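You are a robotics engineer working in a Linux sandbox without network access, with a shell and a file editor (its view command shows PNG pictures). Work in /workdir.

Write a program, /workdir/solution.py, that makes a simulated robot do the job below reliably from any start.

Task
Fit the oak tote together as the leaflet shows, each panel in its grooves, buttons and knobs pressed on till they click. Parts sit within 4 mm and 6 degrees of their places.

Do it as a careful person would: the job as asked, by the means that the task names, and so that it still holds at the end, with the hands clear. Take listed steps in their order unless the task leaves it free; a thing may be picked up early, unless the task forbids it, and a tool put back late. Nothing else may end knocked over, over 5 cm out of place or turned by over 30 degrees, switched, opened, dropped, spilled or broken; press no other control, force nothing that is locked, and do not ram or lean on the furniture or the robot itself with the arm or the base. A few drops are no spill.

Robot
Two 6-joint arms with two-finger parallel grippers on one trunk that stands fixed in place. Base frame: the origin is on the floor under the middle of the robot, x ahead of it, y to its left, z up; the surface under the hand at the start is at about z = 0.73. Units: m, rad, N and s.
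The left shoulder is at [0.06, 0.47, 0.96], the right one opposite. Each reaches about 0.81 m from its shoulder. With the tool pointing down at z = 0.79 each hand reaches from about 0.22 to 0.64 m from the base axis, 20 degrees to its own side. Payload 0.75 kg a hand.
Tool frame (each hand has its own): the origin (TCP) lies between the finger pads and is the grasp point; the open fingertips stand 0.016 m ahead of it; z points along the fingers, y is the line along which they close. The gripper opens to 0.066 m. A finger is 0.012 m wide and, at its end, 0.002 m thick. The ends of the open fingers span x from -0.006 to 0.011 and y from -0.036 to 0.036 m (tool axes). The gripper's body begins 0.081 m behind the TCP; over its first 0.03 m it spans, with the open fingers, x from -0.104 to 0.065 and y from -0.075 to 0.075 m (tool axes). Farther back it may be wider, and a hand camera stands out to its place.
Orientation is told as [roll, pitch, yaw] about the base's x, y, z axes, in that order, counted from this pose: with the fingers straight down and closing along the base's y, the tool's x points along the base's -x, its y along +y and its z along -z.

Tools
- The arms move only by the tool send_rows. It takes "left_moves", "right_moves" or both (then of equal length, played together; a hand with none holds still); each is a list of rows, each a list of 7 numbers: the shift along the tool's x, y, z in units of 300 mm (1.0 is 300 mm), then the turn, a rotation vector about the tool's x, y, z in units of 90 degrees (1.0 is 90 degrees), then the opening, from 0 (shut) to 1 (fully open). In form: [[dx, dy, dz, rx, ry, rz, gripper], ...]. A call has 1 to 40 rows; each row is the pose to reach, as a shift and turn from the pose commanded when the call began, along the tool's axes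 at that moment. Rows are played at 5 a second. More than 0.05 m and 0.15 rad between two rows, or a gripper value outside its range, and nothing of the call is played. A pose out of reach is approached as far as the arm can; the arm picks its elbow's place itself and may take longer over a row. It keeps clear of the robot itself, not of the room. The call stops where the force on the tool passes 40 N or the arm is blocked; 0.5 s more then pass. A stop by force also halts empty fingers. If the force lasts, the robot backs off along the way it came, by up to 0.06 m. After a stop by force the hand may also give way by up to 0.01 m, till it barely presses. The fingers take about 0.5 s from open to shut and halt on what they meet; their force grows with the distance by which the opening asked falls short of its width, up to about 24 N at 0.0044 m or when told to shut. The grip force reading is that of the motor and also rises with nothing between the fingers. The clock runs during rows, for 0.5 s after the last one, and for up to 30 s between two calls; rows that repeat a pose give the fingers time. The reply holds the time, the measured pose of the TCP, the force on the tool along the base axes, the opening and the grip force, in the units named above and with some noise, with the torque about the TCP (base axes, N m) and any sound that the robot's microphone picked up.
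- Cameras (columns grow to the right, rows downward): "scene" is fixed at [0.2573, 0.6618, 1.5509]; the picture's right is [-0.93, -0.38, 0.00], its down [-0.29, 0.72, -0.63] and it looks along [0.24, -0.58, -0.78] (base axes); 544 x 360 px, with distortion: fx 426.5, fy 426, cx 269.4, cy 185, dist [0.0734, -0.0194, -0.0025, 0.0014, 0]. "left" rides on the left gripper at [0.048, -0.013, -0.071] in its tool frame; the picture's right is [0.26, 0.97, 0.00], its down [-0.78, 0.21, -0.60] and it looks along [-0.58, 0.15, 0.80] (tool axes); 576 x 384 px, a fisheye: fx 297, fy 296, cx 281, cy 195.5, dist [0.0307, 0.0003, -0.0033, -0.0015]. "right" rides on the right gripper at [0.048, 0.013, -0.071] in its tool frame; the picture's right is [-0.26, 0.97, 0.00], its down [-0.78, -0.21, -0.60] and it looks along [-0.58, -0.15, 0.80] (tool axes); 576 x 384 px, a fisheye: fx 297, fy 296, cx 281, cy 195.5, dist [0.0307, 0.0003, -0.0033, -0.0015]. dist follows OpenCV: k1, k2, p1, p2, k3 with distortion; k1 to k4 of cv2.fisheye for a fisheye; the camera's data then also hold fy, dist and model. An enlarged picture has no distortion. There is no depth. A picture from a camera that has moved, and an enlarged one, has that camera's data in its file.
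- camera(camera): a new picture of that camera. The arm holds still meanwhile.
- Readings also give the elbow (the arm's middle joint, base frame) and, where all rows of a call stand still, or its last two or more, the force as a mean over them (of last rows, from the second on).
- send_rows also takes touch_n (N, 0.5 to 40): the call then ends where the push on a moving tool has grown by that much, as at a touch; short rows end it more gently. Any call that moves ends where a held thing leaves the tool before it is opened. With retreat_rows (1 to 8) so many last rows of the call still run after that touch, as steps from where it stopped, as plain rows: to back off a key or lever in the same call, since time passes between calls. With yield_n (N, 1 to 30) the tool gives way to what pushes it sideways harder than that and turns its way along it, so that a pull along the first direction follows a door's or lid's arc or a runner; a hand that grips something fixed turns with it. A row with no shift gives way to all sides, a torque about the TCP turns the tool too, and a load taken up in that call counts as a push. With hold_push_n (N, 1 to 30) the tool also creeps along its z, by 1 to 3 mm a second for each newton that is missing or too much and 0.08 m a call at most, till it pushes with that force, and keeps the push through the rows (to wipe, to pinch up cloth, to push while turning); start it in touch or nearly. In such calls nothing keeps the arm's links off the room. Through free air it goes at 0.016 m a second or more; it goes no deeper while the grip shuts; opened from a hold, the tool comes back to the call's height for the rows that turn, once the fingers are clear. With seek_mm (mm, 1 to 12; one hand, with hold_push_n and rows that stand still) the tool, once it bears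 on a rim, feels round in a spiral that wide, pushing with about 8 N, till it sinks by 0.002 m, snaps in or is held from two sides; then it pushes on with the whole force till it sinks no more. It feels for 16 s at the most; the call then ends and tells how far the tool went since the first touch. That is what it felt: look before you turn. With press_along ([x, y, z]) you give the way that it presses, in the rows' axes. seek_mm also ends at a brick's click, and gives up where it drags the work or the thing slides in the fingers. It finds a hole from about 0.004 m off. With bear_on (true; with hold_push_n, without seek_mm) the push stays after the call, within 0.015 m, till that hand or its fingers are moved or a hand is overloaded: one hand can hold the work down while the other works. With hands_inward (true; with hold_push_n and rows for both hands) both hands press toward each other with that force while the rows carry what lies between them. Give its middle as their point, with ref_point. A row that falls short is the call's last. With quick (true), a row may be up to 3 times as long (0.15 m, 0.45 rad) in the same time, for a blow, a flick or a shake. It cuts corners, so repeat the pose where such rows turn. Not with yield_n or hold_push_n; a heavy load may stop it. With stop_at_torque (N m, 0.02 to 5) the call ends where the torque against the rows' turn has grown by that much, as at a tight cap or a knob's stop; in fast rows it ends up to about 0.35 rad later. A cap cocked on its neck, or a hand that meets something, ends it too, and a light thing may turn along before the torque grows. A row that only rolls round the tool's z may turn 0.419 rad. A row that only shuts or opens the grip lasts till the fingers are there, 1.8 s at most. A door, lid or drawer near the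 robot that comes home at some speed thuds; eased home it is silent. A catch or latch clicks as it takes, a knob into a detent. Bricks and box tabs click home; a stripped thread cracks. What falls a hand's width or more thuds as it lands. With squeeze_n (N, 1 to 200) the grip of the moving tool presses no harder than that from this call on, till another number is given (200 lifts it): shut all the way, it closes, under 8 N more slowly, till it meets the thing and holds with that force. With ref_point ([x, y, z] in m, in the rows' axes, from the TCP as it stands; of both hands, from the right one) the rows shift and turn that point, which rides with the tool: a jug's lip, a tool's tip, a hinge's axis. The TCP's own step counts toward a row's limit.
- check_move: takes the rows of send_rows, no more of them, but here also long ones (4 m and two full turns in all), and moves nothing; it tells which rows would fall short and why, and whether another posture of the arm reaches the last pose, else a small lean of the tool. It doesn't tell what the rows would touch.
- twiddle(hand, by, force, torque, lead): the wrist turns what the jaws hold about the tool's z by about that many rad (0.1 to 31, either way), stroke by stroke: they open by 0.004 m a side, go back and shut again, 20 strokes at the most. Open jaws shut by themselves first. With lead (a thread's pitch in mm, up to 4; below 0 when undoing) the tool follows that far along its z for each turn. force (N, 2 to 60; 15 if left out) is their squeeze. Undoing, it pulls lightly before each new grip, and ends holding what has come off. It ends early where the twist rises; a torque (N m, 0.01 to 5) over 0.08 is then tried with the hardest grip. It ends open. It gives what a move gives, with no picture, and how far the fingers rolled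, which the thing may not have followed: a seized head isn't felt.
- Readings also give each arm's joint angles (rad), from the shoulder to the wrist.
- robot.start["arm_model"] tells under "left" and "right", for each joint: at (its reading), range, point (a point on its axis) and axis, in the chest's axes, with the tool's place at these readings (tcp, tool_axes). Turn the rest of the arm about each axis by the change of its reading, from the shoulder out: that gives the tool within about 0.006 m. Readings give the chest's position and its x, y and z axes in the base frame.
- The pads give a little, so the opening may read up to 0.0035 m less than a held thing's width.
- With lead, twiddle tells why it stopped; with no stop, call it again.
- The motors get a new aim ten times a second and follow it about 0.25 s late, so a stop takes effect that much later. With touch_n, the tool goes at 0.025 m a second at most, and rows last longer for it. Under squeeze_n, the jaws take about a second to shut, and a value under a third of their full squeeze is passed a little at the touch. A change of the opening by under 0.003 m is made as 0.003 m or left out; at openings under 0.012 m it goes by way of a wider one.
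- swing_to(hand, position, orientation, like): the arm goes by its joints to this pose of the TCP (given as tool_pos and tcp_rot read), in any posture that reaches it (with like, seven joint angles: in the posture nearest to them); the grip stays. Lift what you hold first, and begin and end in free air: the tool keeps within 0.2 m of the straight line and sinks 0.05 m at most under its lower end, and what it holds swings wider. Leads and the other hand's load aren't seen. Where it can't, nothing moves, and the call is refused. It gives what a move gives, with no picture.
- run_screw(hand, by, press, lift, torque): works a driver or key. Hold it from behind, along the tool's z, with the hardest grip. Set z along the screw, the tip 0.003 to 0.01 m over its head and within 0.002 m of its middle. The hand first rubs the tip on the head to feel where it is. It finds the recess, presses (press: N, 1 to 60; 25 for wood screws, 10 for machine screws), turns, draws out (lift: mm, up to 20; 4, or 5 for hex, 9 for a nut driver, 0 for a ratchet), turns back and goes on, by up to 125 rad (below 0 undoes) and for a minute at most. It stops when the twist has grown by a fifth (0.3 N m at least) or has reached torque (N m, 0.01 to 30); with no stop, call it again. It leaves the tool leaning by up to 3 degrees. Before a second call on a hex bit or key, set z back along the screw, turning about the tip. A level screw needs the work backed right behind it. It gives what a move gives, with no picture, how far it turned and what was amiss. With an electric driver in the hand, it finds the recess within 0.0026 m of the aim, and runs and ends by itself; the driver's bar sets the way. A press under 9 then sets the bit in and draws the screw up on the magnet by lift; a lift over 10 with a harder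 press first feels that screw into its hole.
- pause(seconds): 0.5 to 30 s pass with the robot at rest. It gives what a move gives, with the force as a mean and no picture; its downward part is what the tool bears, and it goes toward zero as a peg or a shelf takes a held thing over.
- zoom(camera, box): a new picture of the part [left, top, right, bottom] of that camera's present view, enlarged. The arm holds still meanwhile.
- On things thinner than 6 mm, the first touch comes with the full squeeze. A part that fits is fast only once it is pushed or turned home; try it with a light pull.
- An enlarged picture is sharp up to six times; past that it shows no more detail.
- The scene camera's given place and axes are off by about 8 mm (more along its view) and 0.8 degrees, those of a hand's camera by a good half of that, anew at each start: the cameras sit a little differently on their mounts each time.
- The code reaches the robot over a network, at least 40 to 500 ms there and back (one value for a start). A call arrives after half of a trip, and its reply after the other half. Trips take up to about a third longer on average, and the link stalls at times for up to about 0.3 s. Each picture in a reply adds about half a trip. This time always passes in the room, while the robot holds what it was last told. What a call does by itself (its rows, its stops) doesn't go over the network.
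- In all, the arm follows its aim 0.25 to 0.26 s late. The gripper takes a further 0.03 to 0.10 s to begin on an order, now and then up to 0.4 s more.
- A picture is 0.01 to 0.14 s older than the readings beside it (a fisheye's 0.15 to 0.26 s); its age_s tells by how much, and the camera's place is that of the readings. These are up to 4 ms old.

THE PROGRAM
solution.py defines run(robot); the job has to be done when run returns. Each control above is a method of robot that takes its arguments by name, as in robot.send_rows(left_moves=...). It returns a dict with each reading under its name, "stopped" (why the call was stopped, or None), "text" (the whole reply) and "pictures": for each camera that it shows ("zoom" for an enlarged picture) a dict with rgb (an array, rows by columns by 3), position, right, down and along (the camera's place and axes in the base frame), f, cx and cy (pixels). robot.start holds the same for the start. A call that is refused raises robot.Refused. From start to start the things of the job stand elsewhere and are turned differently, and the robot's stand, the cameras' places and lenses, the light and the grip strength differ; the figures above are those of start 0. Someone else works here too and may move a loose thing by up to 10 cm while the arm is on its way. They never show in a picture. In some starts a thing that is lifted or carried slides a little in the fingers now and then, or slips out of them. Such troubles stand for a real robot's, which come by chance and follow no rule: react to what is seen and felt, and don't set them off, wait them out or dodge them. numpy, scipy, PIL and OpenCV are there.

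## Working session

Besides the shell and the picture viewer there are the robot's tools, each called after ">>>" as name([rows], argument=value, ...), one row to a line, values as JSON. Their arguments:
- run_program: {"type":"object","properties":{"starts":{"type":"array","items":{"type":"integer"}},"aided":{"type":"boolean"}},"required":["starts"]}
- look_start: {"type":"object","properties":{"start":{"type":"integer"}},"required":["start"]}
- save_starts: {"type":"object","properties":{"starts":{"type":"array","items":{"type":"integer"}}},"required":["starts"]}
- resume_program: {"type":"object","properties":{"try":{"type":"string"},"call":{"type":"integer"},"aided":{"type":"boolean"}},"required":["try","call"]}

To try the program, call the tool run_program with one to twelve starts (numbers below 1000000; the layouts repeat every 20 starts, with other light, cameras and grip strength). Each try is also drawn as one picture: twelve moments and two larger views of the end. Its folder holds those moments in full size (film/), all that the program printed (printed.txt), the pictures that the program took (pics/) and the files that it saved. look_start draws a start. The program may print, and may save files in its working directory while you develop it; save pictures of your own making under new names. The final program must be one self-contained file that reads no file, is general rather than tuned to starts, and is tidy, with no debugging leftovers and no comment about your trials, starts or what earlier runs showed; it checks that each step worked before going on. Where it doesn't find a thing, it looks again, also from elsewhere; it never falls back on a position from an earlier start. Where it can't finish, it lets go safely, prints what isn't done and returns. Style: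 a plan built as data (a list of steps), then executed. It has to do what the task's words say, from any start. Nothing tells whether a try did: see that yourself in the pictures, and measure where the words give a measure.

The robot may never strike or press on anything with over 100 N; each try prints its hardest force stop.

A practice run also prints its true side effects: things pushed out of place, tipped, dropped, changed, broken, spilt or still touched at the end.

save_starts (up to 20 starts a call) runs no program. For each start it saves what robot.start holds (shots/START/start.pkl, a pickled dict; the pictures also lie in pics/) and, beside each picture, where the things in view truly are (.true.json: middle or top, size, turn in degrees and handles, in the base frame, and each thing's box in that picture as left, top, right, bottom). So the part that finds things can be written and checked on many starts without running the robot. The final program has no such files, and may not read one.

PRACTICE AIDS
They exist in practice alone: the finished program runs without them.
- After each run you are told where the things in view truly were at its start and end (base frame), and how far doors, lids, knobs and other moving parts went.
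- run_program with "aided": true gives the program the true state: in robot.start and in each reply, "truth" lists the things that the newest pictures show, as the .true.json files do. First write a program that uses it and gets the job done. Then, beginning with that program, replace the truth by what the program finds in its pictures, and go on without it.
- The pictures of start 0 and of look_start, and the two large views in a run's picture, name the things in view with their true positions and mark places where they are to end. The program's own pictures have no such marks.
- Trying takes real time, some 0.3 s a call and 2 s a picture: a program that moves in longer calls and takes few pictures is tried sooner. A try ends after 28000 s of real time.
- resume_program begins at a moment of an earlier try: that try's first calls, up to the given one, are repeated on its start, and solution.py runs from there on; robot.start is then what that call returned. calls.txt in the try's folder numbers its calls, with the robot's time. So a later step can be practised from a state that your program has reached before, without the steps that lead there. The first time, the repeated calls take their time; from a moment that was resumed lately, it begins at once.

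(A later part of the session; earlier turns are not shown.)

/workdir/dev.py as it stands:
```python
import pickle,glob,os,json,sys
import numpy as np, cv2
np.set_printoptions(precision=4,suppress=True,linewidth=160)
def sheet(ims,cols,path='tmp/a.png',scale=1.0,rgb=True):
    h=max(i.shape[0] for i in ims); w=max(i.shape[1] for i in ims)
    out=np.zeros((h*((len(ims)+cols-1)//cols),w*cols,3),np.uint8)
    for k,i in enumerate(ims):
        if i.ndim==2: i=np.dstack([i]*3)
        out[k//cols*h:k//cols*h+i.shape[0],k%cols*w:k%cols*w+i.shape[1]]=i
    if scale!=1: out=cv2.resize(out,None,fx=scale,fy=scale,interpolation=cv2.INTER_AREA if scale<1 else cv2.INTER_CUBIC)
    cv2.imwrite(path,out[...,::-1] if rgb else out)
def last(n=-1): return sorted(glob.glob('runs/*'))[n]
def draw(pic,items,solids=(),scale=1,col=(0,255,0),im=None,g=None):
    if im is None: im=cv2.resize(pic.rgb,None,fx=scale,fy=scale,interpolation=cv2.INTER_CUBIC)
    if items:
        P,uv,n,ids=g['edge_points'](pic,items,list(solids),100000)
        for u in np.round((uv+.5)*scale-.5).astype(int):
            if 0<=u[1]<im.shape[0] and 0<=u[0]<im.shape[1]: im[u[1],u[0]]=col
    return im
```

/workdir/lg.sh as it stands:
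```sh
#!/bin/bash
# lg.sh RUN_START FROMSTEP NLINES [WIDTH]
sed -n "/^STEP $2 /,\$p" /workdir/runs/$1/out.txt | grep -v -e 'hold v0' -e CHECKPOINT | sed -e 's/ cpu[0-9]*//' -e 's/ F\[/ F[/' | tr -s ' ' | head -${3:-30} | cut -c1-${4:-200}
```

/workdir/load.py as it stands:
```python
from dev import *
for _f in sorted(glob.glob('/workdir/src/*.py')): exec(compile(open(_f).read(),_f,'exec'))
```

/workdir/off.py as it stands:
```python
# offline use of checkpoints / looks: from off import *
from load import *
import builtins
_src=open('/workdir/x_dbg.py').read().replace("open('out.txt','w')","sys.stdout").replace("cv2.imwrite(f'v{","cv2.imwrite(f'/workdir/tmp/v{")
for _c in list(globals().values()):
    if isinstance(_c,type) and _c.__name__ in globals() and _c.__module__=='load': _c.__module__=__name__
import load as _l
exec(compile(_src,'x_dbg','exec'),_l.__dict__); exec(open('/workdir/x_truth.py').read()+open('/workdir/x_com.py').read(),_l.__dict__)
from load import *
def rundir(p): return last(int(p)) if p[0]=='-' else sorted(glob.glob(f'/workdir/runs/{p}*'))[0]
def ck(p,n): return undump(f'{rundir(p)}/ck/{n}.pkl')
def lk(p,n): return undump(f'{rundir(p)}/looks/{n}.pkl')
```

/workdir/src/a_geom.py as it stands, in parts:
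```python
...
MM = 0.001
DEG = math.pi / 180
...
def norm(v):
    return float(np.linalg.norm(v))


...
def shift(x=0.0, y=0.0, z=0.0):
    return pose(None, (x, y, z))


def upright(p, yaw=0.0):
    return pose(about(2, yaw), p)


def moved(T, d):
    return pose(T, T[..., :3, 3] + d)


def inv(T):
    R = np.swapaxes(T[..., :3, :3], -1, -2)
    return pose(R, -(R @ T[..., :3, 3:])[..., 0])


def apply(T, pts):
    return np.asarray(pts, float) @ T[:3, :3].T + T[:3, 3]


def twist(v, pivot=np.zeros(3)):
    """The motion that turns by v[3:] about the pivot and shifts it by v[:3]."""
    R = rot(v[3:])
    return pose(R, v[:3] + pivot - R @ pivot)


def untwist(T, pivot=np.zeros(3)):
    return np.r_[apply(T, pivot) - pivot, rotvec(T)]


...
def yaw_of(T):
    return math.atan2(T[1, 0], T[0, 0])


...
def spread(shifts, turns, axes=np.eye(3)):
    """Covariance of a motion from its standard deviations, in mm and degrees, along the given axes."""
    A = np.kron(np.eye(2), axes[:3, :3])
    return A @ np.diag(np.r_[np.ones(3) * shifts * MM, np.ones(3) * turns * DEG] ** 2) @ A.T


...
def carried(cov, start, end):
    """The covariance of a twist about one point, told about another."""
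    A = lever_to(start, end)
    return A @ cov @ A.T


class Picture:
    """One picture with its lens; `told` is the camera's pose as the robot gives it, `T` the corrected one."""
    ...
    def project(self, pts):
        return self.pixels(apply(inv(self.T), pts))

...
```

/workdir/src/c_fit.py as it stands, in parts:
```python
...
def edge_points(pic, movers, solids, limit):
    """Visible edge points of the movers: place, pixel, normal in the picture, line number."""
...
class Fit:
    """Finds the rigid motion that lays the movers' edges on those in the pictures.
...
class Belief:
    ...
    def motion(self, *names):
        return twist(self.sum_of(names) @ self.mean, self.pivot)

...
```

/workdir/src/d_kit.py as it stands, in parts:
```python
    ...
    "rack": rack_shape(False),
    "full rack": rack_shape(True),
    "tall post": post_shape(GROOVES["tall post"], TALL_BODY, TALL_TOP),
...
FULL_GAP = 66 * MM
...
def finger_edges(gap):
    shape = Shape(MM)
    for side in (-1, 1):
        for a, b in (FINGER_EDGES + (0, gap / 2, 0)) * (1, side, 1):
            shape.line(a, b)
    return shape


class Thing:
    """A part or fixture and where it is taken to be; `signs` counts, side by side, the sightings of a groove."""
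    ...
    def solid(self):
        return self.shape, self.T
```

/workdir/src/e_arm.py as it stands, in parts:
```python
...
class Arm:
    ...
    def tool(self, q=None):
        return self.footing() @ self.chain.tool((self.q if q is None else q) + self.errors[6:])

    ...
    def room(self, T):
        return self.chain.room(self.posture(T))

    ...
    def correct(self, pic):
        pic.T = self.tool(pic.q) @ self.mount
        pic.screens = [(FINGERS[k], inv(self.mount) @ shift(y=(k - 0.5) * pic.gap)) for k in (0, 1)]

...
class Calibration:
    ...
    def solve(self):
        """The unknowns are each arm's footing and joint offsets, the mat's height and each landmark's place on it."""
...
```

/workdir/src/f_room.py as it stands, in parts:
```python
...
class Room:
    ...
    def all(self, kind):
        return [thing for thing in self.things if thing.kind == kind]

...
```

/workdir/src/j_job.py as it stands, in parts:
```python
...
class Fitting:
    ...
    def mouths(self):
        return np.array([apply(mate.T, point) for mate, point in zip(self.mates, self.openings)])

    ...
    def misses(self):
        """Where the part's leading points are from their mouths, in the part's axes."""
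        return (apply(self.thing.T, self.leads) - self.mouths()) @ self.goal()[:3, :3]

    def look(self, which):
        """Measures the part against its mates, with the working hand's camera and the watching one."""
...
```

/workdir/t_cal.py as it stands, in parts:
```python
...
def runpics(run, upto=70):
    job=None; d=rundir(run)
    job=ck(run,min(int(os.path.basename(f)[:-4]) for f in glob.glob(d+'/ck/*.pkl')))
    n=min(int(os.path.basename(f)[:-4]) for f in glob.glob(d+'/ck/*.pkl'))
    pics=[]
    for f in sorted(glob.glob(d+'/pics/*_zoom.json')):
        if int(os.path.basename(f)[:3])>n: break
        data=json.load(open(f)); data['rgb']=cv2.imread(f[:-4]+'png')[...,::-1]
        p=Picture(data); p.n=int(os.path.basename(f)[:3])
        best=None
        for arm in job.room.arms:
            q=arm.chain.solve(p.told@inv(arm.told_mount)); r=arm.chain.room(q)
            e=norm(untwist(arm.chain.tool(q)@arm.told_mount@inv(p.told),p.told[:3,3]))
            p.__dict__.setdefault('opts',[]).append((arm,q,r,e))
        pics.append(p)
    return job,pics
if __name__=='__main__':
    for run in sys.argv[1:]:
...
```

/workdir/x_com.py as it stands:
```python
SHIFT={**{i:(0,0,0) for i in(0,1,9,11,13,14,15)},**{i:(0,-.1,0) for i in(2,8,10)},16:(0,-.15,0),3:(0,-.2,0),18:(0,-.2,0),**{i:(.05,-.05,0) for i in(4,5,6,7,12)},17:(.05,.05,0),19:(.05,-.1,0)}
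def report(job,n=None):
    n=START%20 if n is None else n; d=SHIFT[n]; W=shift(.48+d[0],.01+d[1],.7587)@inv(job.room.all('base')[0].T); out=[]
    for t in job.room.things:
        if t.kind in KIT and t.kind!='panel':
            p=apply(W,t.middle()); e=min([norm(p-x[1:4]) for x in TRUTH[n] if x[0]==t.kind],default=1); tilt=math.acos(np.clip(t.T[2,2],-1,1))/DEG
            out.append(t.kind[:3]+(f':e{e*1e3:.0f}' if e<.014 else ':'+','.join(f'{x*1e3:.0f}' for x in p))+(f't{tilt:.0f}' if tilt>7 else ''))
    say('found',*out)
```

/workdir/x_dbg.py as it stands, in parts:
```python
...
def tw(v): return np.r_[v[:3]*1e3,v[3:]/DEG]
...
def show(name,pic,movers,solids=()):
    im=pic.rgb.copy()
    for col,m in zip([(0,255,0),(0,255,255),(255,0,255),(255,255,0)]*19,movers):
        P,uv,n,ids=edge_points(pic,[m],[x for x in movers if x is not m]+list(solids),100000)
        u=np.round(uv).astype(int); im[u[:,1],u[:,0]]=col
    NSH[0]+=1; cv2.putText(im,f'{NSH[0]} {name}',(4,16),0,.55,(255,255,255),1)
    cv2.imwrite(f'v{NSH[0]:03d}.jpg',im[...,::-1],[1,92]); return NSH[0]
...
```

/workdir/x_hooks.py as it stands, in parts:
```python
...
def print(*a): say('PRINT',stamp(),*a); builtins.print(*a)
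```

View /workdir/tmp/a.png

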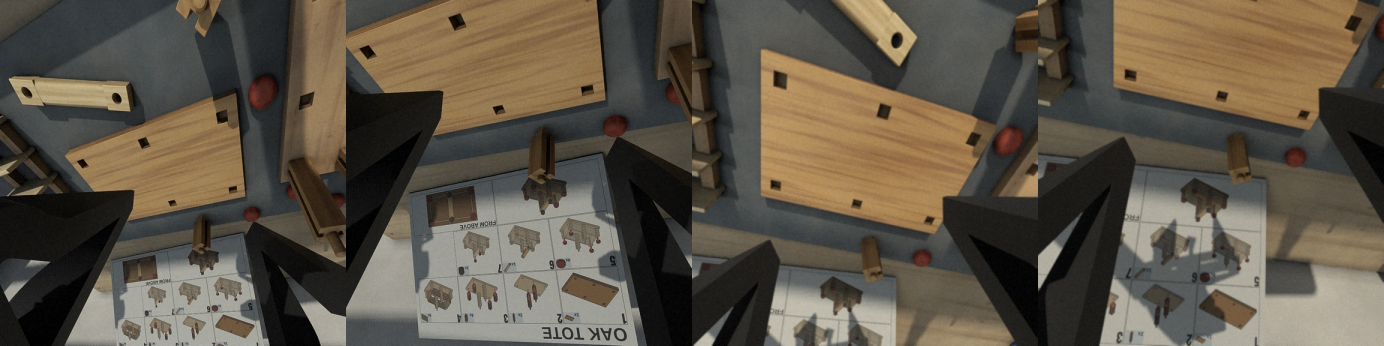

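```bash
cd /workdir && cat > t_cal2.py <<'E'
from off import *
import load as L, json
np.set_printoptions(precision=1,suppress=True,linewidth=200)
def replay(run):
    d=rundir(run); n=min(int(os.path.basename(f)[:-4]) for f in glob.glob(d+'/ck/*.pkl')); job=ck(run,n); room=job.room
    count=sum('zoom' in l for l in open(d+'/calls.txt').readlines()[:n]); pics=[]
    for f in sorted(glob.glob(d+'/pics/*_zoom.json'))[:count]:
        data=json.load(open(f)); data['rgb']=cv2.imread(f[:-4]+'png')[...,::-1]
        p=Picture(data); p.n=int(os.path.basename(f)[:3]); pics.append(p)
    # order: left, right, left
    sc=np.array([[a.chain.room(a.chain.solve(p.told@inv(a.told_mount)))>0.05 for a in room.arms] for p in pics])
    same=[k for k in range(1,len(pics)) if norm((pics[k].told-pics[k-1].told)[:3,3])<2e-3]
    i=same[1]-1; j=max(k for k in range(len(pics)) if not sc[k,0])+1
    for k,p in enumerate(pics):
        p.arm=room.arms[i<=k<j]; p.gap=FULL_GAP; p.q=p.arm.chain.solve(p.told@inv(p.arm.told_mount)); p.arm.correct(p)
    return job,pics,same
if __name__=='__main__':
  for run in sys.argv[1:]:
    job,pics,same=replay(run); room=job.room
    marks=[room.all('base')[0],room.all('stand')[0],Thing('full rack',room.all('rack')[0].T),room.mat]
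    for p in pics:
        out=[]
        for m in marks:
            f=Fit([p],[m.solid()],[o.solid() for o in marks[:3] if o is not m],p.T[:3,3]+.25*p.T[:3,2],spread(3,.6))
            if f.support>8: out.append(f'{m.kind[:4]} {f.score:.2f}/{f.support:.0f} {tw(f.twist)}')
        print(p.n,p.arm.name[0],*out)
E
export OMP_NUM_THREADS=1 OPENBLAS_NUM_THREADS=1; python t_cal2.py 027_start28 | tr -s ' ' | cut -c1-210
```

```text
4 l base 0.76/69 [ 1.1 1. -1.3 -0.2 0.1 -0.1] stan 0.50/21 [ 1.4 1.1 -2.2 0.1 0. 0. ] full 0.63/62 [ 1. 2. 0.6 -0.2 0.1 -0.1] mat 0.63/9 [ 0.3 -0. 0.1 -0.1 -0. -0.1]
5 l base 0.73/57 [ 0.9 1.1 -0.9 -0.2 0.1 0. ] stan 0.46/11 [ 0.5 0.6 -0.8 0.2 0. -0. ]
7 l base 0.81/74 [ 2. -0.4 -0.3 -0. 0.1 -0.1] stan 0.82/10 [ 0.6 -0.5 0.2 0.1 -0.1 -0. ] full 0.49/54 [ 0.9 -1.1 0.4 0.1 -0.1 0. ] mat 0.64/9 [ 0.5 -0. 0.6 0. -0.2 -0.1]
10 l base 0.83/78 [ 0.4 -1.3 -2.2 -0.2 0.3 0. ] full 0.51/101 [ 0.5 -0.9 -0.7 -0. 0.2 -0. ] mat 0.71/16 [ 0.6 0.6 0. -0.1 0.1 0. ]
12 l base 0.72/69 [ 1.7 -1.6 0.2 -0.1 0.1 -0.1] full 0.53/96 [ 0.6 -2. 0.9 0. -0.1 0. ] mat 0.66/11 [ 0.7 -0.3 1.2 -0. -0.2 -0.1]
15 l base 0.80/79 [-0.3 1. -1.5 -0.3 -0.1 -0.1] stan 0.49/19 [ 0.3 0. -1.3 0. 0. 0.1] full 0.59/79 [-0.7 0.5 -1.3 -0.3 -0.2 -0.1] mat 0.66/9 [-0.5 0. 0.5 -0.1 -0. 0. ]
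19 r base 0.76/75 [-0.9 0. 0.3 -0. -0.3 -0. ] stan 0.72/10 [ 0.1 0.5 -0.8 0. -0.1 -0.1] full 0.54/63 [ 0.8 -0.8 0. 0.1 0. -0. ]
20 r base 0.84/52 [-0.3 0.5 0.4 -0.2 -0.1 -0.1] full 0.54/38 [-0.9 0.1 1.1 -0.1 -0.1 0.1]
23 r base 0.79/75 [-0.3 0.1 0.6 -0. -0.2 -0. ] full 0.56/89 [ 1.1 -0.6 0.1 -0.1 -0. -0.2]
25 r base 0.85/81 [-0.2 0.9 -0.4 -0. -0.1 0. ] stan 0.50/25 [-0.2 0. -0.5 0.1 -0.2 -0.1] full 0.53/19 [0.1 0.8 1.8 0.1 0.3 0. ] mat 0.55/11 [ 0.9 -0.8 0.9 -0.1 -0.1 -0.1]
28 r base 0.80/75 [-0.1 0.5 0.3 0.2 -0.2 0. ] stan 0.44/22 [ 0.8 0.9 -0.1 0.2 -0.3 0. ] full 0.53/33 [ 0.6 0.9 0.3 0.1 -0.2 -0.1] mat 0.54/9 [ 0.8 0.1 1. 0.1 -0.1 -0.1]
31 r base 0.82/80 [-0.6 -0.1 -0.2 -0. 0.1 -0. ] stan 0.41/10 [ 0.1 0.3 -1.1 0. 0.1 0.1] full 0.56/76 [-0.4 -0.3 -0.5 -0.1 0.1 -0. ] mat 0.69/10 [-0.4 -0.4 -0.1 -0.1 0.1 -0.1]
33 r base 0.80/44 [ 0.2 -0.3 0.2 -0.1 0.1 -0. ] full 0.55/111 [-0.3 -0.2 0.6 -0.1 -0. -0. ] mat 0.79/18 [-0.4 -0.9 0.6 -0.1 -0. -0. ]
36 r base 0.81/73 [-0.4 0.9 -0.5 0.2 -0.2 0. ] stan 0.56/41 [ 0.3 0.4 0.4 0.1 0.1 -0. ] full 0.52/77 [ 0.1 -0.9 2.3 0.9 -0.1 -0. ] mat 0.57/13 [ 0.9 -0.4 1.6 0. 0. 0. ]
38 r base 0.78/49 [-0. 1.5 -2.1 0.2 -0. 0. ] full 0.49/78 [-0.4 0.2 1. 0.4 -0.3 0.1] mat 0.57/9 [ 1.4 -0.2 0.2 -0.1 -0.1 -0.2]
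41 r base 0.86/30 [-0.6 0.3 -0.7 -0.1 0. -0. ] full 0.61/121 [-0.3 0.6 -0.4 -0.3 0.1 -0.1] mat 0.75/11 [ 0.3 -0.3 0.5 -0. 0. 0. ]
43 r full 0.47/66 [-0.1 0.5 0.1 -0.3 0.5 -0.1] mat 0.74/11 [ 0. -0.5 0.3 -0. 0.1 0. ]
46 r full 0.59/114 [ 1.6 0.4 -1. 0.1 0.3 0.2] mat 0.76/11 [ 1. -0.8 0.3 -0.1 -0.1 -0. ]
48 r base 0.66/53 [-0.5 0.7 -1.4 0.1 -0. -0. ] stan 0.50/28 [ 1.1 1.6 -1. 0. 0. 0. ] full 0.55/130 [ 1.1 -0.2 -0.1 0.1 0.4 0.2] mat 0.66/20 [ 0.1 -1.4 -0.2 0.1 -0. 0.1]
51 r base 0.79/19 [ 0.7 -0.1 -1.3 -0.2 -0.1 0.1] full 0.51/102 [ 0.1 -1. -1.7 0.1 0. -0. ] mat 0.76/16 [-0.3 -1.8 -0.4 -0.2 0.1 -0.1]
54 r full 0.54/102 [-0.3 0.5 0.3 -0.2 0.2 -0. ] mat 0.68/10 [-1.2 -0.3 0.5 -0. 0.1 -0. ]
59 l base 0.76/54 [-0.3 2.3 -0.7 -0.3 0.1 -0.1] stan 0.58/54 [ 0. 3.1 -2.6 -0.2 -0.3 -0. ] mat 0.67/16 [-1.2 0.5 0.8 -0.1 0. -0.1]
62 l base 0.84/67 [-1.1 -3.2 -1.3 0.1 0.1 0. ] stan 0.50/20 [-0.8 -1.8 0.2 -0.2 -0.1 0.1] full 0.65/142 [-0.9 -0.6 0.8 0.1 0. -0.1] mat 0.71/12 [-0.7 0.1 0.2 0.1 0. -0. ]
64 l base 0.59/33 [-0.3 -0.2 -0.2 -0.2 -0.2 -0. ] stan 0.38/20 [ 0.6 0.9 -2.5 -0.7 -0.1 -0.1]
67 l base 0.72/29 [-0.5 3.9 -2.9 -0.5 -0.1 -0. ] stan 0.41/27 [ 0.6 4. -4.3 0.1 -0.1 0.1]
69 l stan 0.23/8 [-0.7 2.5 0.5 0.2 0.2 -0. ] mat 0.68/10 [ 0.4 3.6 1.5 0.1 0.2 -0.1]
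72 l stan 0.54/30 [-0. -0.7 -1.2 0.2 0. 0.3] mat 0.68/14 [ 1.4 2.8 0.3 -0. -0.1 0.1]
74 l base 0.79/49 [-0.4 -1. 0.1 0.1 0.2 -0.1] stan 0.57/50 [-0.6 -3.7 -1.6 0.2 0.2 0.1] full 0.54/108 [-1. -0. 4.1 0.5 0.1 0. ] mat 0.70/15 [-0.4 1. 0.8 -0.1 0. 0. ]
77 l base 0.60/16 [ 0.4 -0. 0.6 -0. -0. 0.1] stan 0.56/53 [ 0.9 -0.3 -1.2 -0.2 -0.3 0.2] mat 0.70/18 [-1.1 2.9 1.1 -0.2 -0.2 -0.1]
79 l stan 0.50/46 [-2.5 2.8 -2.4 -0.1 -0.6 -0.1] mat 0.70/11 [-1.7 2.3 -0.1 0.5 0.1 -0. ]
```

```bash
cd /workdir && cat > t_cal3.py <<'E'
from t_cal2 import *
from scipy.optimize import least_squares
for run in sys.argv[1:]:
    job,pics,same=replay(run); room=job.room
    marks=[room.all('base')[0],room.all('stand')[0],Thing('full rack',room.all('rack')[0].T),room.mat]
    S=[]
    for p in pics:
        for k,m in enumerate(marks):
            f=Fit([p],[m.solid()],[o.solid() for o in marks[:3] if o is not m],p.T[:3,3]+.3*p.T[:3,2],spread(3,.6))
            if f.support>8 and f.score>.45:
                tcp=p.arm.tool(p.q)[:3,3]
                cov=carried(np.linalg.inv(f.info+np.linalg.inv(spread(50,10))),f.pivot,tcp)+spread(.25,.06)
                S.append((p,k,inv(p.T)@f.motion@m.T,np.linalg.cholesky(np.linalg.inv(cov)).T))
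    dev=np.r_[[6*MM]*3,.4*DEG,.4*DEG,.2*DEG,[.7*DEG]*3,2*DEG,2.5*DEG,4*DEG]
    e0=[a.errors.copy() for a in room.arms]
    for md in (1e-3,1):
        mdev=np.r_[[3*MM]*3,[.5*DEG]*3]*md
        def res(x,raw=False):
            out=[]
            for i,a in enumerate(room.arms): a.errors=x[12*i:12*i+12]*dev
            M=[twist(x[24+6*i:30+6*i]*mdev,a.mount[:3,3])@a.mount for i,a in enumerate(room.arms)]
            Ls=[upright(m.T[:3,3]+np.r_[x[37+3*k:39+3*k],x[36]]*MM,yaw_of(m.T)+x[39+3*k]*DEG) for k,m in enumerate(marks)]
            tools={}
            for p,k,seen,W in S:
                if p not in tools: tools[p]=p.arm.tool(p.q)
                t=tools[p]; r=W@untwist(t@M[room.arms.index(p.arm)]@seen@inv(Ls[k]),t[:3,3])
                out.append(r/(1+r@r/30)**.25)
            if raw: return np.array(out)
            return np.r_[np.ravel(out),x[:36]]
        r=least_squares(res,np.r_[e0[0]/dev,e0[1]/dev,np.zeros(25)],max_nfev=8)
        o=res(r.x,True); side=np.array([s[0].arm.side for s in S])
        print(run,'chi l/r',[round(float((o[side==s]**2).sum(1).mean()),1) for s in (1,-1)],*([tw(r.x[24+6*i:30+6*i]*mdev) for i in (0,1)] if md==1 else []))
E
export OMP_NUM_THREADS=1 OPENBLAS_NUM_THREADS=1; (python t_cal3.py 027_start2{8,0,1,2,3} > tmp/o1.txt &  python t_cal3.py 027_start2{4,5,6,7,9} > tmp/o2.txt; wait); cat tmp/o1.txt tmp/o2.txt
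```

```text
027_start28 chi l/r [14.0, 7.4]
027_start28 chi l/r [4.4, 4.4] [ 1.  -3.1 -6.7 -0.2 -0.   0.1] [-0.2 -0.2 -0.2 -0.2  0.1 -0.1]
027_start20 chi l/r [6.2, 7.8]
027_start20 chi l/r [5.4, 6.4] [-0.4  0.4 -0.5  0.2 -0.  -0.1] [-0.5 -0.3 -1.1 -0.2 -0.  -0.1]
027_start21 chi l/r [5.2, 5.4]
027_start21 chi l/r [4.6, 4.7] [-0.7 -0.1 -1.1  0.1  0.1 -0. ] [-0.2 -0.   0.3 -0.1 -0.   0. ]
027_start22 chi l/r [5.6, 7.8]
027_start22 chi l/r [5.6, 5.7] [-1.2  0.5 -0.6  0.   0.2 -0. ] [-0.6  0.3 -0.8 -0.  -0.1 -0. ]
027_start23 chi l/r [3.9, 5.3]
027_start23 chi l/r [3.7, 5.0] [-0.3  0.5 -0.8  0.   0.  -0. ] [-0.5  0.4 -0.3  0.   0.1 -0. ]
027_start24 chi l/r [5.4, 5.7]
027_start24 chi l/r [4.9, 5.2] [-0.4  0.5 -1.1  0.1 -0.   0. ] [-0.   0.1 -0.7 -0.1  0.  -0. ]
027_start25 chi l/r [5.2, 5.2]
027_start25 chi l/r [5.0, 4.3] [-0.3 -0.1 -0.3  0.   0.  -0. ] [-0.3 -0.1 -0.2 -0.1  0.1 -0. ]
027_start26 chi l/r [2.2, 7.2]
027_start26 chi l/r [2.1, 6.3] [-0.6  0.1 -0.9  0.   0.1  0.1] [-0.8  0.2 -0.4  0.  -0.  -0. ]
027_start27 chi l/r [4.0, 5.5]
027_start27 chi l/r [3.3, 4.4] [-0.5  0.5 -0.9  0.1 -0.  -0. ] [-0.5  0.1 -0.2 -0.1  0.2 -0. ]
027_start29 chi l/r [5.0, 8.1]
027_start29 chi l/r [4.5, 5.4] [-0.3  0.7 -0.5  0.2 -0.   0.1] [ 0.1 -0.3 -0.3 -0.2 -0.2  0. ]
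```

```bash
cd /workdir && cat > t_cal4.py <<'E'
from t_cal2 import *
for run in sys.argv[1:]:
    job,pics,same=replay(run); room=job.room
    for arm,k in zip(room.arms,same):
        ps=pics[k-1:k+1]; out=[]
        for d in (0,-8,8):
            M=arm.told_mount@shift(z=d*MM)
            for p in ps: p.T,p.screens=M,[]
            t=time.time()
            f=Fit(ps,[(finger_edges(0.0661),np.eye(4))],[],M[:3,3],spread(3.5,.5),200)
            out.append(f'{f.score:.2f}/{f.support:.0f} {tw(untwist(inv(arm.told_mount)@inv(f.motion)@M))[:3]}')
        print(run[-2:],arm.name[0],*out,f'{time.time()-t:.2f}s')
E
export OMP_NUM_THREADS=1 OPENBLAS_NUM_THREADS=1; python t_cal4.py 027_start2{0,1,2,3,4,5,6,7,8,9} | tr -s ' '
```

```text
20 l 0.81/51 [-1.4 -0.4 1.9] 0.81/51 [-1.4 -0.4 1.9] 0.81/51 [-1.4 -0.4 1.9] 0.15s
20 r 0.81/49 [-3.2 1.6 -4.8] 0.81/49 [-3.2 1.7 -4.8] 0.81/50 [-3.2 1.6 -4.8] 0.09s
21 l 0.84/53 [ 1.6 2.5 -5.9] 0.84/53 [ 1.7 2.5 -5.9] 0.84/53 [ 1.6 2.5 -5.9] 0.12s
21 r 0.88/52 [-3.2 -4.1 0.5] 0.88/52 [-3.2 -4.1 0.5] 0.88/52 [-3.2 -4.1 0.5] 0.12s
22 l 0.89/57 [-2.5 2.5 -3.9] 0.89/57 [-2.5 2.5 -3.9] 0.89/57 [-2.5 2.5 -3.8] 0.09s
22 r 0.87/54 [ 1.6 -1.5 -7.3] 0.87/54 [ 1.6 -1.4 -7.3] 0.72/43 [-2.8 -2.9 -0.3] 0.08s
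23 l 0.88/55 [-6.9 -2.5 1.8] 0.88/55 [-6.9 -2.5 1.8] 0.75/46 [-2.6 -3.4 7.3] 0.09s
23 r 0.85/53 [ 1.9 2.9 -2.5] 0.85/53 [ 1.9 2.9 -2.5] 0.85/53 [ 1.9 2.9 -2.5] 0.10s
24 l 0.83/53 [-0.9 0.9 -1.6] 0.83/53 [-0.9 0.9 -1.6] 0.83/53 [-0.9 0.8 -1.5] 0.10s
24 r 0.88/54 [ 1.1 4.1 -0. ] 0.88/54 [ 1.1 4.1 -0.1] 0.88/54 [ 1.1 4.1 -0. ] 0.09s
25 l 0.86/53 [ 2.3 0.2 -0.9] 0.86/53 [ 2.3 0.2 -0.9] 0.86/53 [ 2.3 0.2 -0.9] 0.12s
25 r 0.85/52 [-1.9 0.6 -3.4] 0.85/52 [-1.9 0.6 -3.4] 0.84/52 [-1.9 0.6 -3.4] 0.10s
26 l 0.83/53 [-2.9 5.6 -2.7] 0.83/53 [-2.9 5.6 -2.7] 0.67/41 [1. 4.1 4.7] 0.12s
26 r 0.87/54 [ 3.4 -1.7 -9.7] 0.87/54 [ 3.3 -1.7 -9.8] 0.45/28 [ 1.5 -2.6 -2.1] 0.11s
27 l 0.86/53 [ 0.3 -2.3 -0.1] 0.86/53 [ 0.3 -2.3 -0.1] 0.86/53 [ 0.3 -2.3 -0.1] 0.11s
27 r 0.79/45 [-2.2 1.6 7.6] 0.56/33 [-1.6 2.6 5.4] 0.79/45 [-2.2 1.6 7.6] 0.10s
28 l 0.73/46 [-0.5 3.3 1.5] 0.67/43 [-2. 5.3 -9.1] 0.73/46 [-0.4 3.3 1.5] 0.11s
28 r 0.76/45 [-3.9 4.1 4.3] 0.34/22 [-0.4 6.3 -7.2] 0.76/45 [-3.9 4.1 4.3] 0.10s
29 l 0.77/46 [ 0.8 -2.5 8.5] 0.42/26 [-1.9 -0.2 1.9] 0.77/46 [ 0.8 -2.5 8.5] 0.10s
29 r 0.77/47 [-2.1 -1.8 -4.1] 0.77/47 [-2.1 -1.8 -4.1] 0.77/47 [-2.1 -1.8 -4.1] 0.10s
```

```bash
cd /workdir && cat > t_cal4.py <<'E'
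from t_cal2 import *
for run in sys.argv[1:]:
    job,pics,same=replay(run); room=job.room
    for arm,k in list(zip(room.arms,same))[:1]:
        ps=pics[k-1:k+1]; out={}
        for d in itertools.product((-4,0,4),(-4,0,4),(-8,-4,0,4,8)):
            M=moved(arm.told_mount,np.array(d)*MM)
            for p in ps: p.T,p.screens=M,[]
            f=Fit(ps,[(finger_edges(0.0661),np.eye(4))],[],M[:3,3],spread(2.5,.5),100)
            key=(round(f.support),*np.round((inv(f.motion)@M-arm.told_mount)[:3,3]*1e3).astype(int).tolist())
            out.setdefault(key,[]).append(inv(f.motion)@M)
        for key in sorted(out,reverse=True)[:6]: print(key,len(out[key]))
        print((arm.mount-arm.told_mount)[:3,3]*1e3)
        for key in sorted(out,reverse=True)[:1]:
            for M in (out[key][0],arm.mount):
                ps[1].T=M; show('m',ps[1],[(finger_edges(0.0661),np.eye(4))])
cv2.imwrite('tmp/a.png',np.hstack([cv2.imread(f'tmp/v{n:03d}.jpg') for n in (1,2)]))
E
export OMP_NUM_THREADS=1 OPENBLAS_NUM_THREADS=1; python t_cal4.py 027_start28 | tr -s ' '
```

```text
(54, -2, -4, -7) 8
(53, -2, -4, -7) 2
(47, -4, 1, -1) 2
(46, -4, 1, -1) 2
(46, -4, 0, -1) 5
(44, -1, -2, -7) 2
[-3.6 0.5 -0.6]
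```

View /workdir/tmp/a.png

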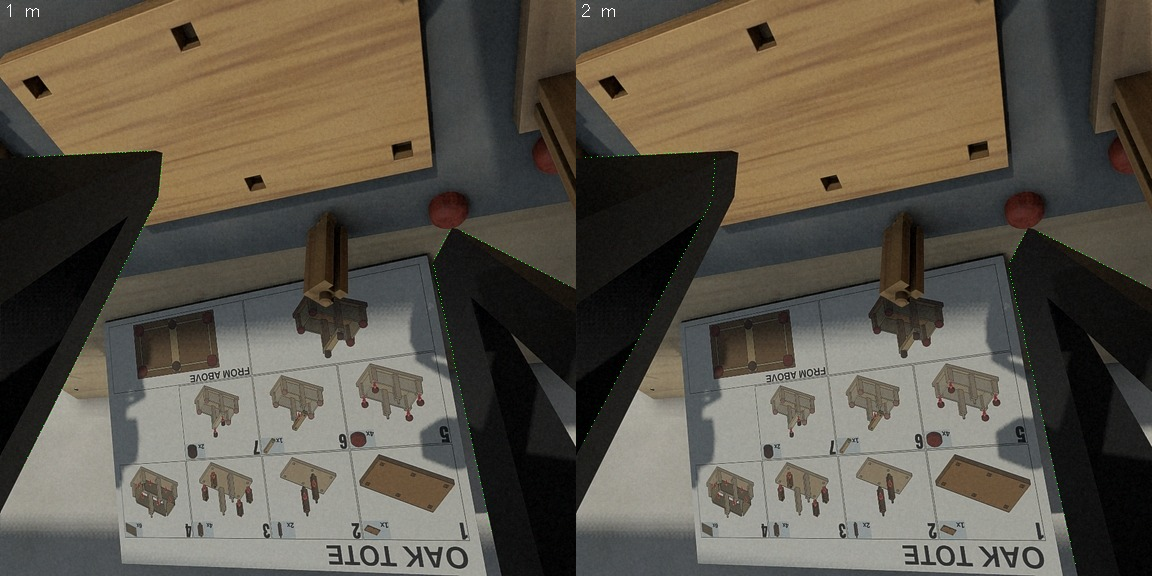

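```bash
cd /workdir && ./lg.sh 027_start20 17 14 190; echo; ./lg.sh 027_start21 17 22 230 | grep -v -e shut -e 'see v'; echo; ./lg.sh 027_start27 16 12 190| grep -v -e shut -e 'see v'
```

```text
STEP 17 far knob [1213 t1956]
[1219 t1972] sight knob [0. 0.4 0.8] 63deg tilt 4 0.44 v[311, 312, 313]
[1219 t1972] pick right knob [ 519. -385. 741.] p[ 0. 0. 15.] az75 t40 room 0.51
 see v314 [ 0. -1.5 0.4 0.7 -1. -2.5] 0.59/14
 shut [ 0.9 -0.3 -0.1 -0.1 0.2 -0. ] F[-7.4, 0.1, 4.3] gap 43.9
 hold v315 [ 0.4 0.3 -0.6 -0. -1. 0. ] 0.47/11 gap 25.8
[1227 t1989] fit right p[ 1. 0. 15.] az30 t39 drop 0 room 0.38
 look v[316, 317] miss [ 0. -1.6 6.6] rot [0.3 0.6 0.1] sc [49 60 53 51 44 21] tote [0.5 1.1 0.4] F[-2.4, -1.6, 0.1] gap 25.8
 edged 9 [0.4 0.3 1.6] [ 0.4 0.3 1.6 0.2 -0.1 0.1] F[1.0, 1.6, -2.0] gap 25.8
 plunged 3 [2.4 0.8 1.1] F[-3.1, -4.2, 7.6] gap 25.8
 look v[318, 319] miss [1.7 0.2 1.3] rot [ 0.6 -1.1 -0.3] sc [47 63 55 52 46 23] tote [0.9 0.6 0.7] F[-3.1, -4.2, 7.6] gap 25.8
 look v[320, 321] miss [ 2. 2. 11.1] rot [ 0.5 -0.7 -0. ] sc [49 55 59 48 47 19] tote [-0.5 0.1 0.4] F[-11.9, -13.5, -3.8] gap 25.8
 edged 5 [-0.3 0.1 1.6] [-0.3 0.1 1.6 -0.4 0.2 0.3] F[-9.1, -12.7, -1.1] gap 25.8
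 plunged 3 [2. 1.1 0.5] F[-10.2, -12.4, 4.0] gap 25.8

STEP 17 far knob [838 t1813]
[844 t1831] sight knob [-0.1 0.2 1. ] 4deg tilt 6 0.43 v[205, 206, 207]
[844 t1831] pick right knob [ 290. -260. 742.] p[ 0. 0. 15.] az150 t40 room 0.35
 hold v209 [ 0.6 0.3 0.5 0.3 4.1 -0.4] 0.55/12 gap 26.0
[852 t1852] fit right p[-0. -0. 16.] az15 t44 drop 0 room 0.36
 look v[210, 211] miss [ 2.8 -2.4 10.5] rot [ 0.1 -0.2 0.1] sc [42 72 58 47 21 23] tote [0.4 1.5 1.1] F[-5.5, -8.6, -0.1] gap 26.0
 edged 5 [-0.1 0.2 0.7] [-0.1 0.2 0.7 -0.3 0.5 0.2] F[5.5, 7.8, -2.9] gap 26.0
 plunged 1 [-1.3 -0.5 -5.5] F[-7.3, -10.7, -0.8] gap 26.0
 look v[212, 213] miss [-3. -0.2 -4.3] rot [-1.1 1.3 0.8] sc [44 77 54 44 55 21] tote [-0.1 -0.3 0.8] F[-7.3, -10.7, -0.8] gap 26.0
 bore -2.1,-0.2,2.5:5 -0.4,0.1,2.1:7 0.1,0.1,1.9:11 -0.8,-0.3,1.7:10 -1.6,-0.4,2.0:10 -1.7,-0.4,2.0:12 -1.9,-0.4,1.8:14 -2.2,-0.6,1.9:14
 let go at [534.7 9.4 921.7] [-0.4 0.3] F[2.1, 2.5, -2.4] gap 26.0
[883 t1909] measure [-3.8 -1. 4.2 -0.2 0.8 0.2] 0.41 v[214, 215] 
[883 t1909] push knob 30
 edged 7 [ 0.8 0.2 1.9 -0.1 0.3 0. ] F[-0.2, -0.3, 2.1] gap 0.0
 bore 1.4,1.0,-1.1:7 2.2,1.6,-1.6:6 2.1,2.5,-2.1:8 0.8,2.3,-2.1:12 0.8,2.4,-2.2:10 0.5,2.7,-2.1:11 0.1,3.1,-2.3:11 -0.3,3.9,-2.4:16 -0.6,3.7,-2.5:14 -0.3,3.5,-2.5:22 -0.9,4.4,-2.5:18 -0.9,4.4,-2.5:18 -0.8,4.8,-2.5:17 -0.7,4.7,-2.5
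[918 t1969] measure [-0.1 -0.6 2.9 -0.3 0.1 0.3] 0.32 v[217, 218] 
[918 t1969] push knob 30

STEP 16 bar [876 t1804]
[884 t1826] sight bar [-0.4 1. -0.2] 0deg tilt 0 0.43 v[220, 221, 222]
[884 t1826] pick right bar [368. -23. 750.] p[-25. 0. 0.] az0 t25 ^ room 0.12
 hold v224 [ 1.5 -0. 0.1 -0.6 -0. 0.3] 0.44/29 gap 24.6
[894 t1844] fit right p[-23. -0. 5.] az-2 t25 drop 0 room 0.31
 look v[225, 226] miss [ 2.4 -3.7 13.1] [ 2.6 -2.4 13.1] rot [ 0.2 0. -0.7] sc [42 22 53 46 49 63 59 50] tote [1.3 0.4 0.2] F[8.6, 10.5, 3.8] gap 24.6
 edged 3 [-2.1 2.1 -3.6] [-1.8 0.8 -3.5] [-2. 1.5 -3.5 -0.3 0. 0.6] F[13.0, 16.4, 4.8] gap 24.6
 plunged 1 [-1.6 2.5 -6.5] [-1.3 1.4 -6.4] F[7.4, 8.9, 5.0] gap 24.6
 look v[227, 228] miss [-1.1 3.2 0.6] [-0.2 0.4 -8.1] rot [-0.5 -4.4 1.3] sc [43 0 65 43 50 59 58 55] tote [-0.1 0.5 0. ] F[7.4, 8.9, 5.0] gap 24.6
PRINT [907 t1870] bar: the right hand cannot go straight there
```

```bash
cd /workdir && ./lg.sh 027_start20 3 60 150 | grep -v -e shut -e 'see v' | head -34
```

```text
STEP 3 far right post [271 t430]
[279 t447] sight corner post [ 1.8 -0.4 -1.8] 0deg tilt 0 0.50 v[54, 55, 56]
[279 t447] pick left corner post [534. 177. 755.] p[ 0. 0. 55.] az0 t15 room 0.44
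 hold v58 [-0.2 -0.1 -0.8 -0.2 0. 0. ] 0.49/35 gap 25.2
[287 t462] set down left at [302. 115. 756.] 
 hold v59 [ 0.2 0. -0. -0.1 -0.2 -0. ] 0.55/39 gap 25.2
 let go at [303.8 115.1 757.7] [ 0.1 -0.2] F[0.1, -2.4, 13.1] gap 25.2
[304 t506] sight corner post [0. 2.2 0.3] 0deg tilt 0 0.48 v[60, 61, 62]
[304 t506] pick right corner post [304. 117. 757.] p[ 0. 0. 35.] az0 t25 room 0.24
 hold v64 [ 1. 0.2 0.5 0.8 1.2 -0.7] 0.40/28 gap 25.2
[313 t520] fit right p[ 0. 1. 37.] az92 t26 drop 0 room 0.27
 look v[65, 66] miss [-1.3 -1.2 11.6] rot [0.2 0.5 0.9] sc [53 49 73 47] tote [-0.1 1. -0.3] F[-1.1, 0.0, 2.9] gap 25.2
 edged 5 [0.8 0.1 1.8] [-0.1 0.8 1.8 -0.2 -0.1 -0.1] F[7.0, 4.1, -2.1] gap 25.2
 plunged 3 [ 0.5 0.3 -0.1] F[-8.1, -6.4, 9.6] gap 25.2
 look v[67, 68] miss [1. 0.3 1.1] rot [0. 0.3 1.5] sc [59 55 72 45] tote [ 0.3 0.1 -0.4] F[-8.1, -6.4, 9.6] gap 25.2
 look v[69, 70] miss [0.4 0.5 7.1] rot [ 0.3 0.1 -0. ] sc [61 55 71 47] tote [-0.1 0.1 -0.3] F[13.7, 8.2, -5.2] gap 25.2
 edged 3 [ 0.3 -1. 3.2] [ 1. 0.3 3.2 0.1 -0.2 -0.2] F[-6.1, -5.2, 2.2] gap 25.2
 plunged 3 [ 0.2 -1.3 0.6] F[-9.2, -6.5, 9.9] gap 25.2
 look v[71, 72] miss [ 1.1 -1.9 1.7] rot [-0.3 -0. -0.4] sc [62 57 71 50] tote [ 0. 0. -0.5] F[-9.2, -6.5, 9.9] gap 25.2
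 look v[73, 74] miss [ 0.8 -1.8 9. ] rot [-0.2 0. -0.3] sc [57 56 70 47] tote [-0.2 -0.1 -0.3] F[7.9, 5.8, -5.6] gap 25.2
 edged 3 [ 0.9 -0.2 3.5] [ 0.9 0.9 3.5 0.3 -0.3 0.3] F[2.2, 1.4, 2.7] gap 25.2
 plunged 3 [ 0. 0.9 -0.2] F[-7.9, -5.0, 10.2] gap 25.2
 look v[75, 76] miss [0.5 0.4 0.6] rot [ 0. -0. -0.1] sc [60 54 71 47] tote [ 0.2 0.1 -0.4] F[-7.9, -5.0, 10.2] gap 25.2
 look v[77, 78] miss [0.2 2.1 5.7] rot [ 0.6 -0.1 0.2] sc [54 57 72 45] tote [ 0.1 0.1 -0.3] F[0.8, 0.6, -7.3] gap 25.2
 edged 8 [ 0.5 -0.2 0.8] [-0.3 0. 0.8 -0. -0.3 0.1] F[-0.1, 1.0, -4.3] gap 25.2
 plunged 3 [ 0.8 -0.9 0.2] F[-6.2, -4.9, 8.3] gap 25.2
 look v[79, 80] miss [ 1.3 -0.9 1.6] rot [-0.1 -0.1 -0.4] sc [54 56 70 46] tote [ 0. 0.1 -0.4] F[-6.2, -4.9, 8.3] gap 25.2
 look v[81, 82] miss [0.9 1.5 5.5] rot [ 0.6 0.1 -0.1] sc [56 58 70 48] tote [ 0.1 0.1 -0.3] F[2.2, 0.6, -5.7] gap 25.2
 edged 2 [-0.2 -0.1 1.7] [ 0.2 0.5 1.7 0.2 -0.1 -0. ] F[-1.2, -0.6, -3.0] gap 25.2
 plunged 3 [-0.3 -0.4 0.8] F[-11.3, -7.3, 6.6] gap 25.2
 look v[83, 84] miss [ 0.5 -0.9 1.7] rot [ 0.1 -0.3 -0.4] sc [60 54 70 47] tote [ 0. 0. -0.3] F[-11.3, -7.3, 6.6] gap 25.2
 look v[85, 86] miss [ 0.7 -1.9 10.4] rot [-0.2 -0.4 -0.2] sc [56 58 71 48] tote [-0.2 -0.2 0.1] F[5.6, 3.3, -6.5] gap 25.2
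 edged 5 [ 1. -1. 2.7] [ 1.3 0.4 2.7 0.1 -0. 0.2] F[7.5, 4.2, -2.0] gap 25.2
 plunged 3 [ 1.2 -0.8 0.5] F[-7.7, -4.7, 8.1] gap 25.2
```

```bash
cd /workdir && cat > t_crop.py <<'E'
# t_crop.py RUN zoom size look... : raw crops about the mouths, with the model drawn finely
from off import *
run,z,size=sys.argv[1],int(sys.argv[2]),int(sys.argv[3]); rows=[]
for n in sys.argv[4:]:
    s=lk(run,int(n)); row=[]
    for pic,ex in zip(s.pics,((),('watcher',))):
        M=s.belief.motion(*ex); c=pic.project(apply(M,s.mouths()[np.argmin(np.abs(s.misses()[:,2]))])).astype(int)
        im=cv2.warpAffine(pic.rgb,np.array([[z,0,size/2-z*c[0]],[0,z,size/2-z*c[1]]],float),(size,size),flags=cv2.INTER_CUBIC)
        im=(255*(im/255.)**.7).astype(np.uint8)
        things=[s.thing]+s.mates
        for col,t in zip([(0,255,0),(0,255,255),(255,0,255)],things):
            P,uv,_,_=edge_points(pic,[(t.shape,M@t.T)],[(o.shape,M@o.T) for o in s.room.things if o is not t],100000)
            for u in (uv-c)*z+size/2: cv2.circle(im,tuple(np.round(u).astype(int)),1,col,-1)
        row.append(im)
    rows+=row
cv2.imwrite('tmp/a.png',np.hstack(rows)[...,::-1])
E
export OMP_NUM_THREADS=1 OPENBLAS_NUM_THREADS=1; python t_crop.py 027_start20 3 380 67 75
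```

```text
(no output)
```

View /workdir/tmp/a.png

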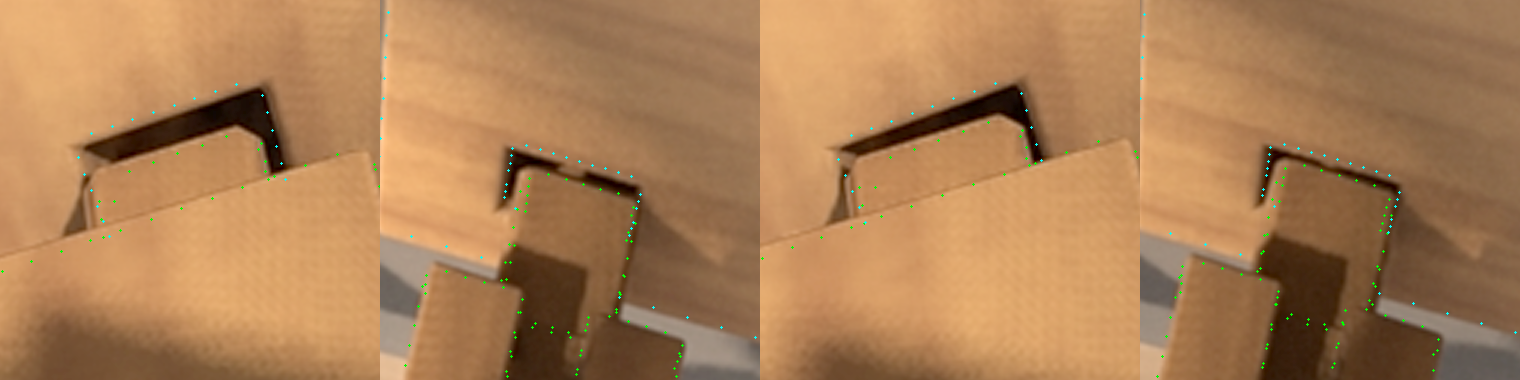

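```bash
cd /workdir && cat > t_en.py <<'E'
import glob,re,sys,pickle
import numpy as np
from collections import defaultdict
np.set_printoptions(precision=2,suppress=True,linewidth=200)
def events(run):
    ev=[]
    for f in sorted(glob.glob(f'/workdir/runs/{run}_start*/out.txt')):
        step=None; prev=None; ed=None; stage=0; n=0
        for l in open(f):
            if l.startswith('STEP'): step=int(l.split()[1])
            if '] fit ' in l: stage=0; n=0
            vec=lambda s:[np.array(x.split(),float) for x in re.findall(r'\[([-\d. e+]+)\]',s)]
            if l.startswith('  edged'): ed=(int(l.split()[1]),vec(l.split('F[')[0]))
            if l.startswith('  plunged'): prev=vec(l.split('F[')[0])
            elif l.startswith('  look') and prev is not None:
                m=vec(l.split('miss')[1].split('rot')[0]); v=int(re.search(r'v\[(\d+)',l).group(1))
                kind='tall' if step<2 else 'corner' if step<6 else f'side{stage}' if step<10 else 'end' if step<12 else 'button' if step<16 else 'bar' if step==16 else 'knob'
                w=[stage] if kind[:4]=='side' else list(range(len(m)))
                ok=max(m[i][2] for i in w)<-2; n+=1
                ev.append(dict(run=f.split('/')[3],kind=kind,v=v,ok=ok,n=n,w=w,miss=np.mean([m[i] for i in w],0),edged=np.mean([ed[1][i] for i in w],0),calls=ed[0],plunged=np.mean([prev[i] for i in w],0)))
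                prev=None
                if ok: stage+=kind=='side0'; n=0
    return ev
if __name__=='__main__':
    ev=events(sys.argv[1])
    for k in dict.fromkeys(e['kind'] for e in ev):
        E=[e for e in ev if e['kind']==k]; ok=[e for e in E if e['ok']]; no=[e for e in E if not e['ok']]
        print(k,'tries',np.bincount([e['n'] for e in ok])[1:],'fails',len(no),'edge calls',np.mean([e['calls'] for e in E]).round(1),'in: mean',np.mean([e['miss'][:2] for e in ok],0),'sd',np.std([e['miss'][:2] for e in ok],0),'| rim z',np.percentile([e['miss'][2] for e in no] or [0],[10,50,90]),'edged rms ok/no',*[np.sqrt(np.mean([e['edged'][:2]**2 for e in X],0)) for X in (ok,no) if X])
E
python t_en.py 027
```

```text
tall tries [17  2  1  0  0  0  1] fails 10 edge calls 4.0 in: mean [0.55 0.91] sd [1.51 3.02] | rim z [-0.45  0.25  0.52] edged rms ok/no [0.71 2.11] [0.66 0.87]
corner tries [26  4  2  1  0  1  0  1] fails 43 edge calls 4.6 in: mean [-0.2  -0.06] sd [0.48 0.56] | rim z [0.   0.8  1.68] edged rms ok/no [0.77 0.81] [1.08 1.7 ]
side0 tries [32  1] fails 1 edge calls 4.1 in: mean [0.44 0.12] sd [1.49 0.67] | rim z [-0.4 -0.4 -0.4] edged rms ok/no [0.68 0.36] [0.1 0.2]
side1 tries [32  0  1] fails 2 edge calls 5.9 in: mean [-0.15  0.15] sd [0.65 0.53] | rim z [0.75 0.95 1.15] edged rms ok/no [0.44 0.58] [0.07 0.49]
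end tries [13  2] fails 2 edge calls 6.1 in: mean [-1.08 -0.12] sd [0.63 0.34] | rim z [-4.77 -2.45 -0.13] edged rms ok/no [0.54 0.58] [0.64 1.13]
button tries [27  1] fails 1 edge calls 4.1 in: mean [-0.28  0.06] sd [0.47 0.38] | rim z [-1.9 -1.9 -1.9] edged rms ok/no [0.5  0.44] [0.2 0. ]
bar tries [7] fails 1 edge calls 5.2 in: mean [0.08 0.04] sd [0.57 1.07] | rim z [-3.75 -3.75 -3.75] edged rms ok/no [0.32 0.32] [1.95 1.45]
knob tries [7 2 0 0 1] fails 54 edge calls 4.7 in: mean [-1.76  0.03] sd [0.97 0.66] | rim z [0.9 1.2 1.5] edged rms ok/no [0.8  0.42] [0.44 0.56]
```

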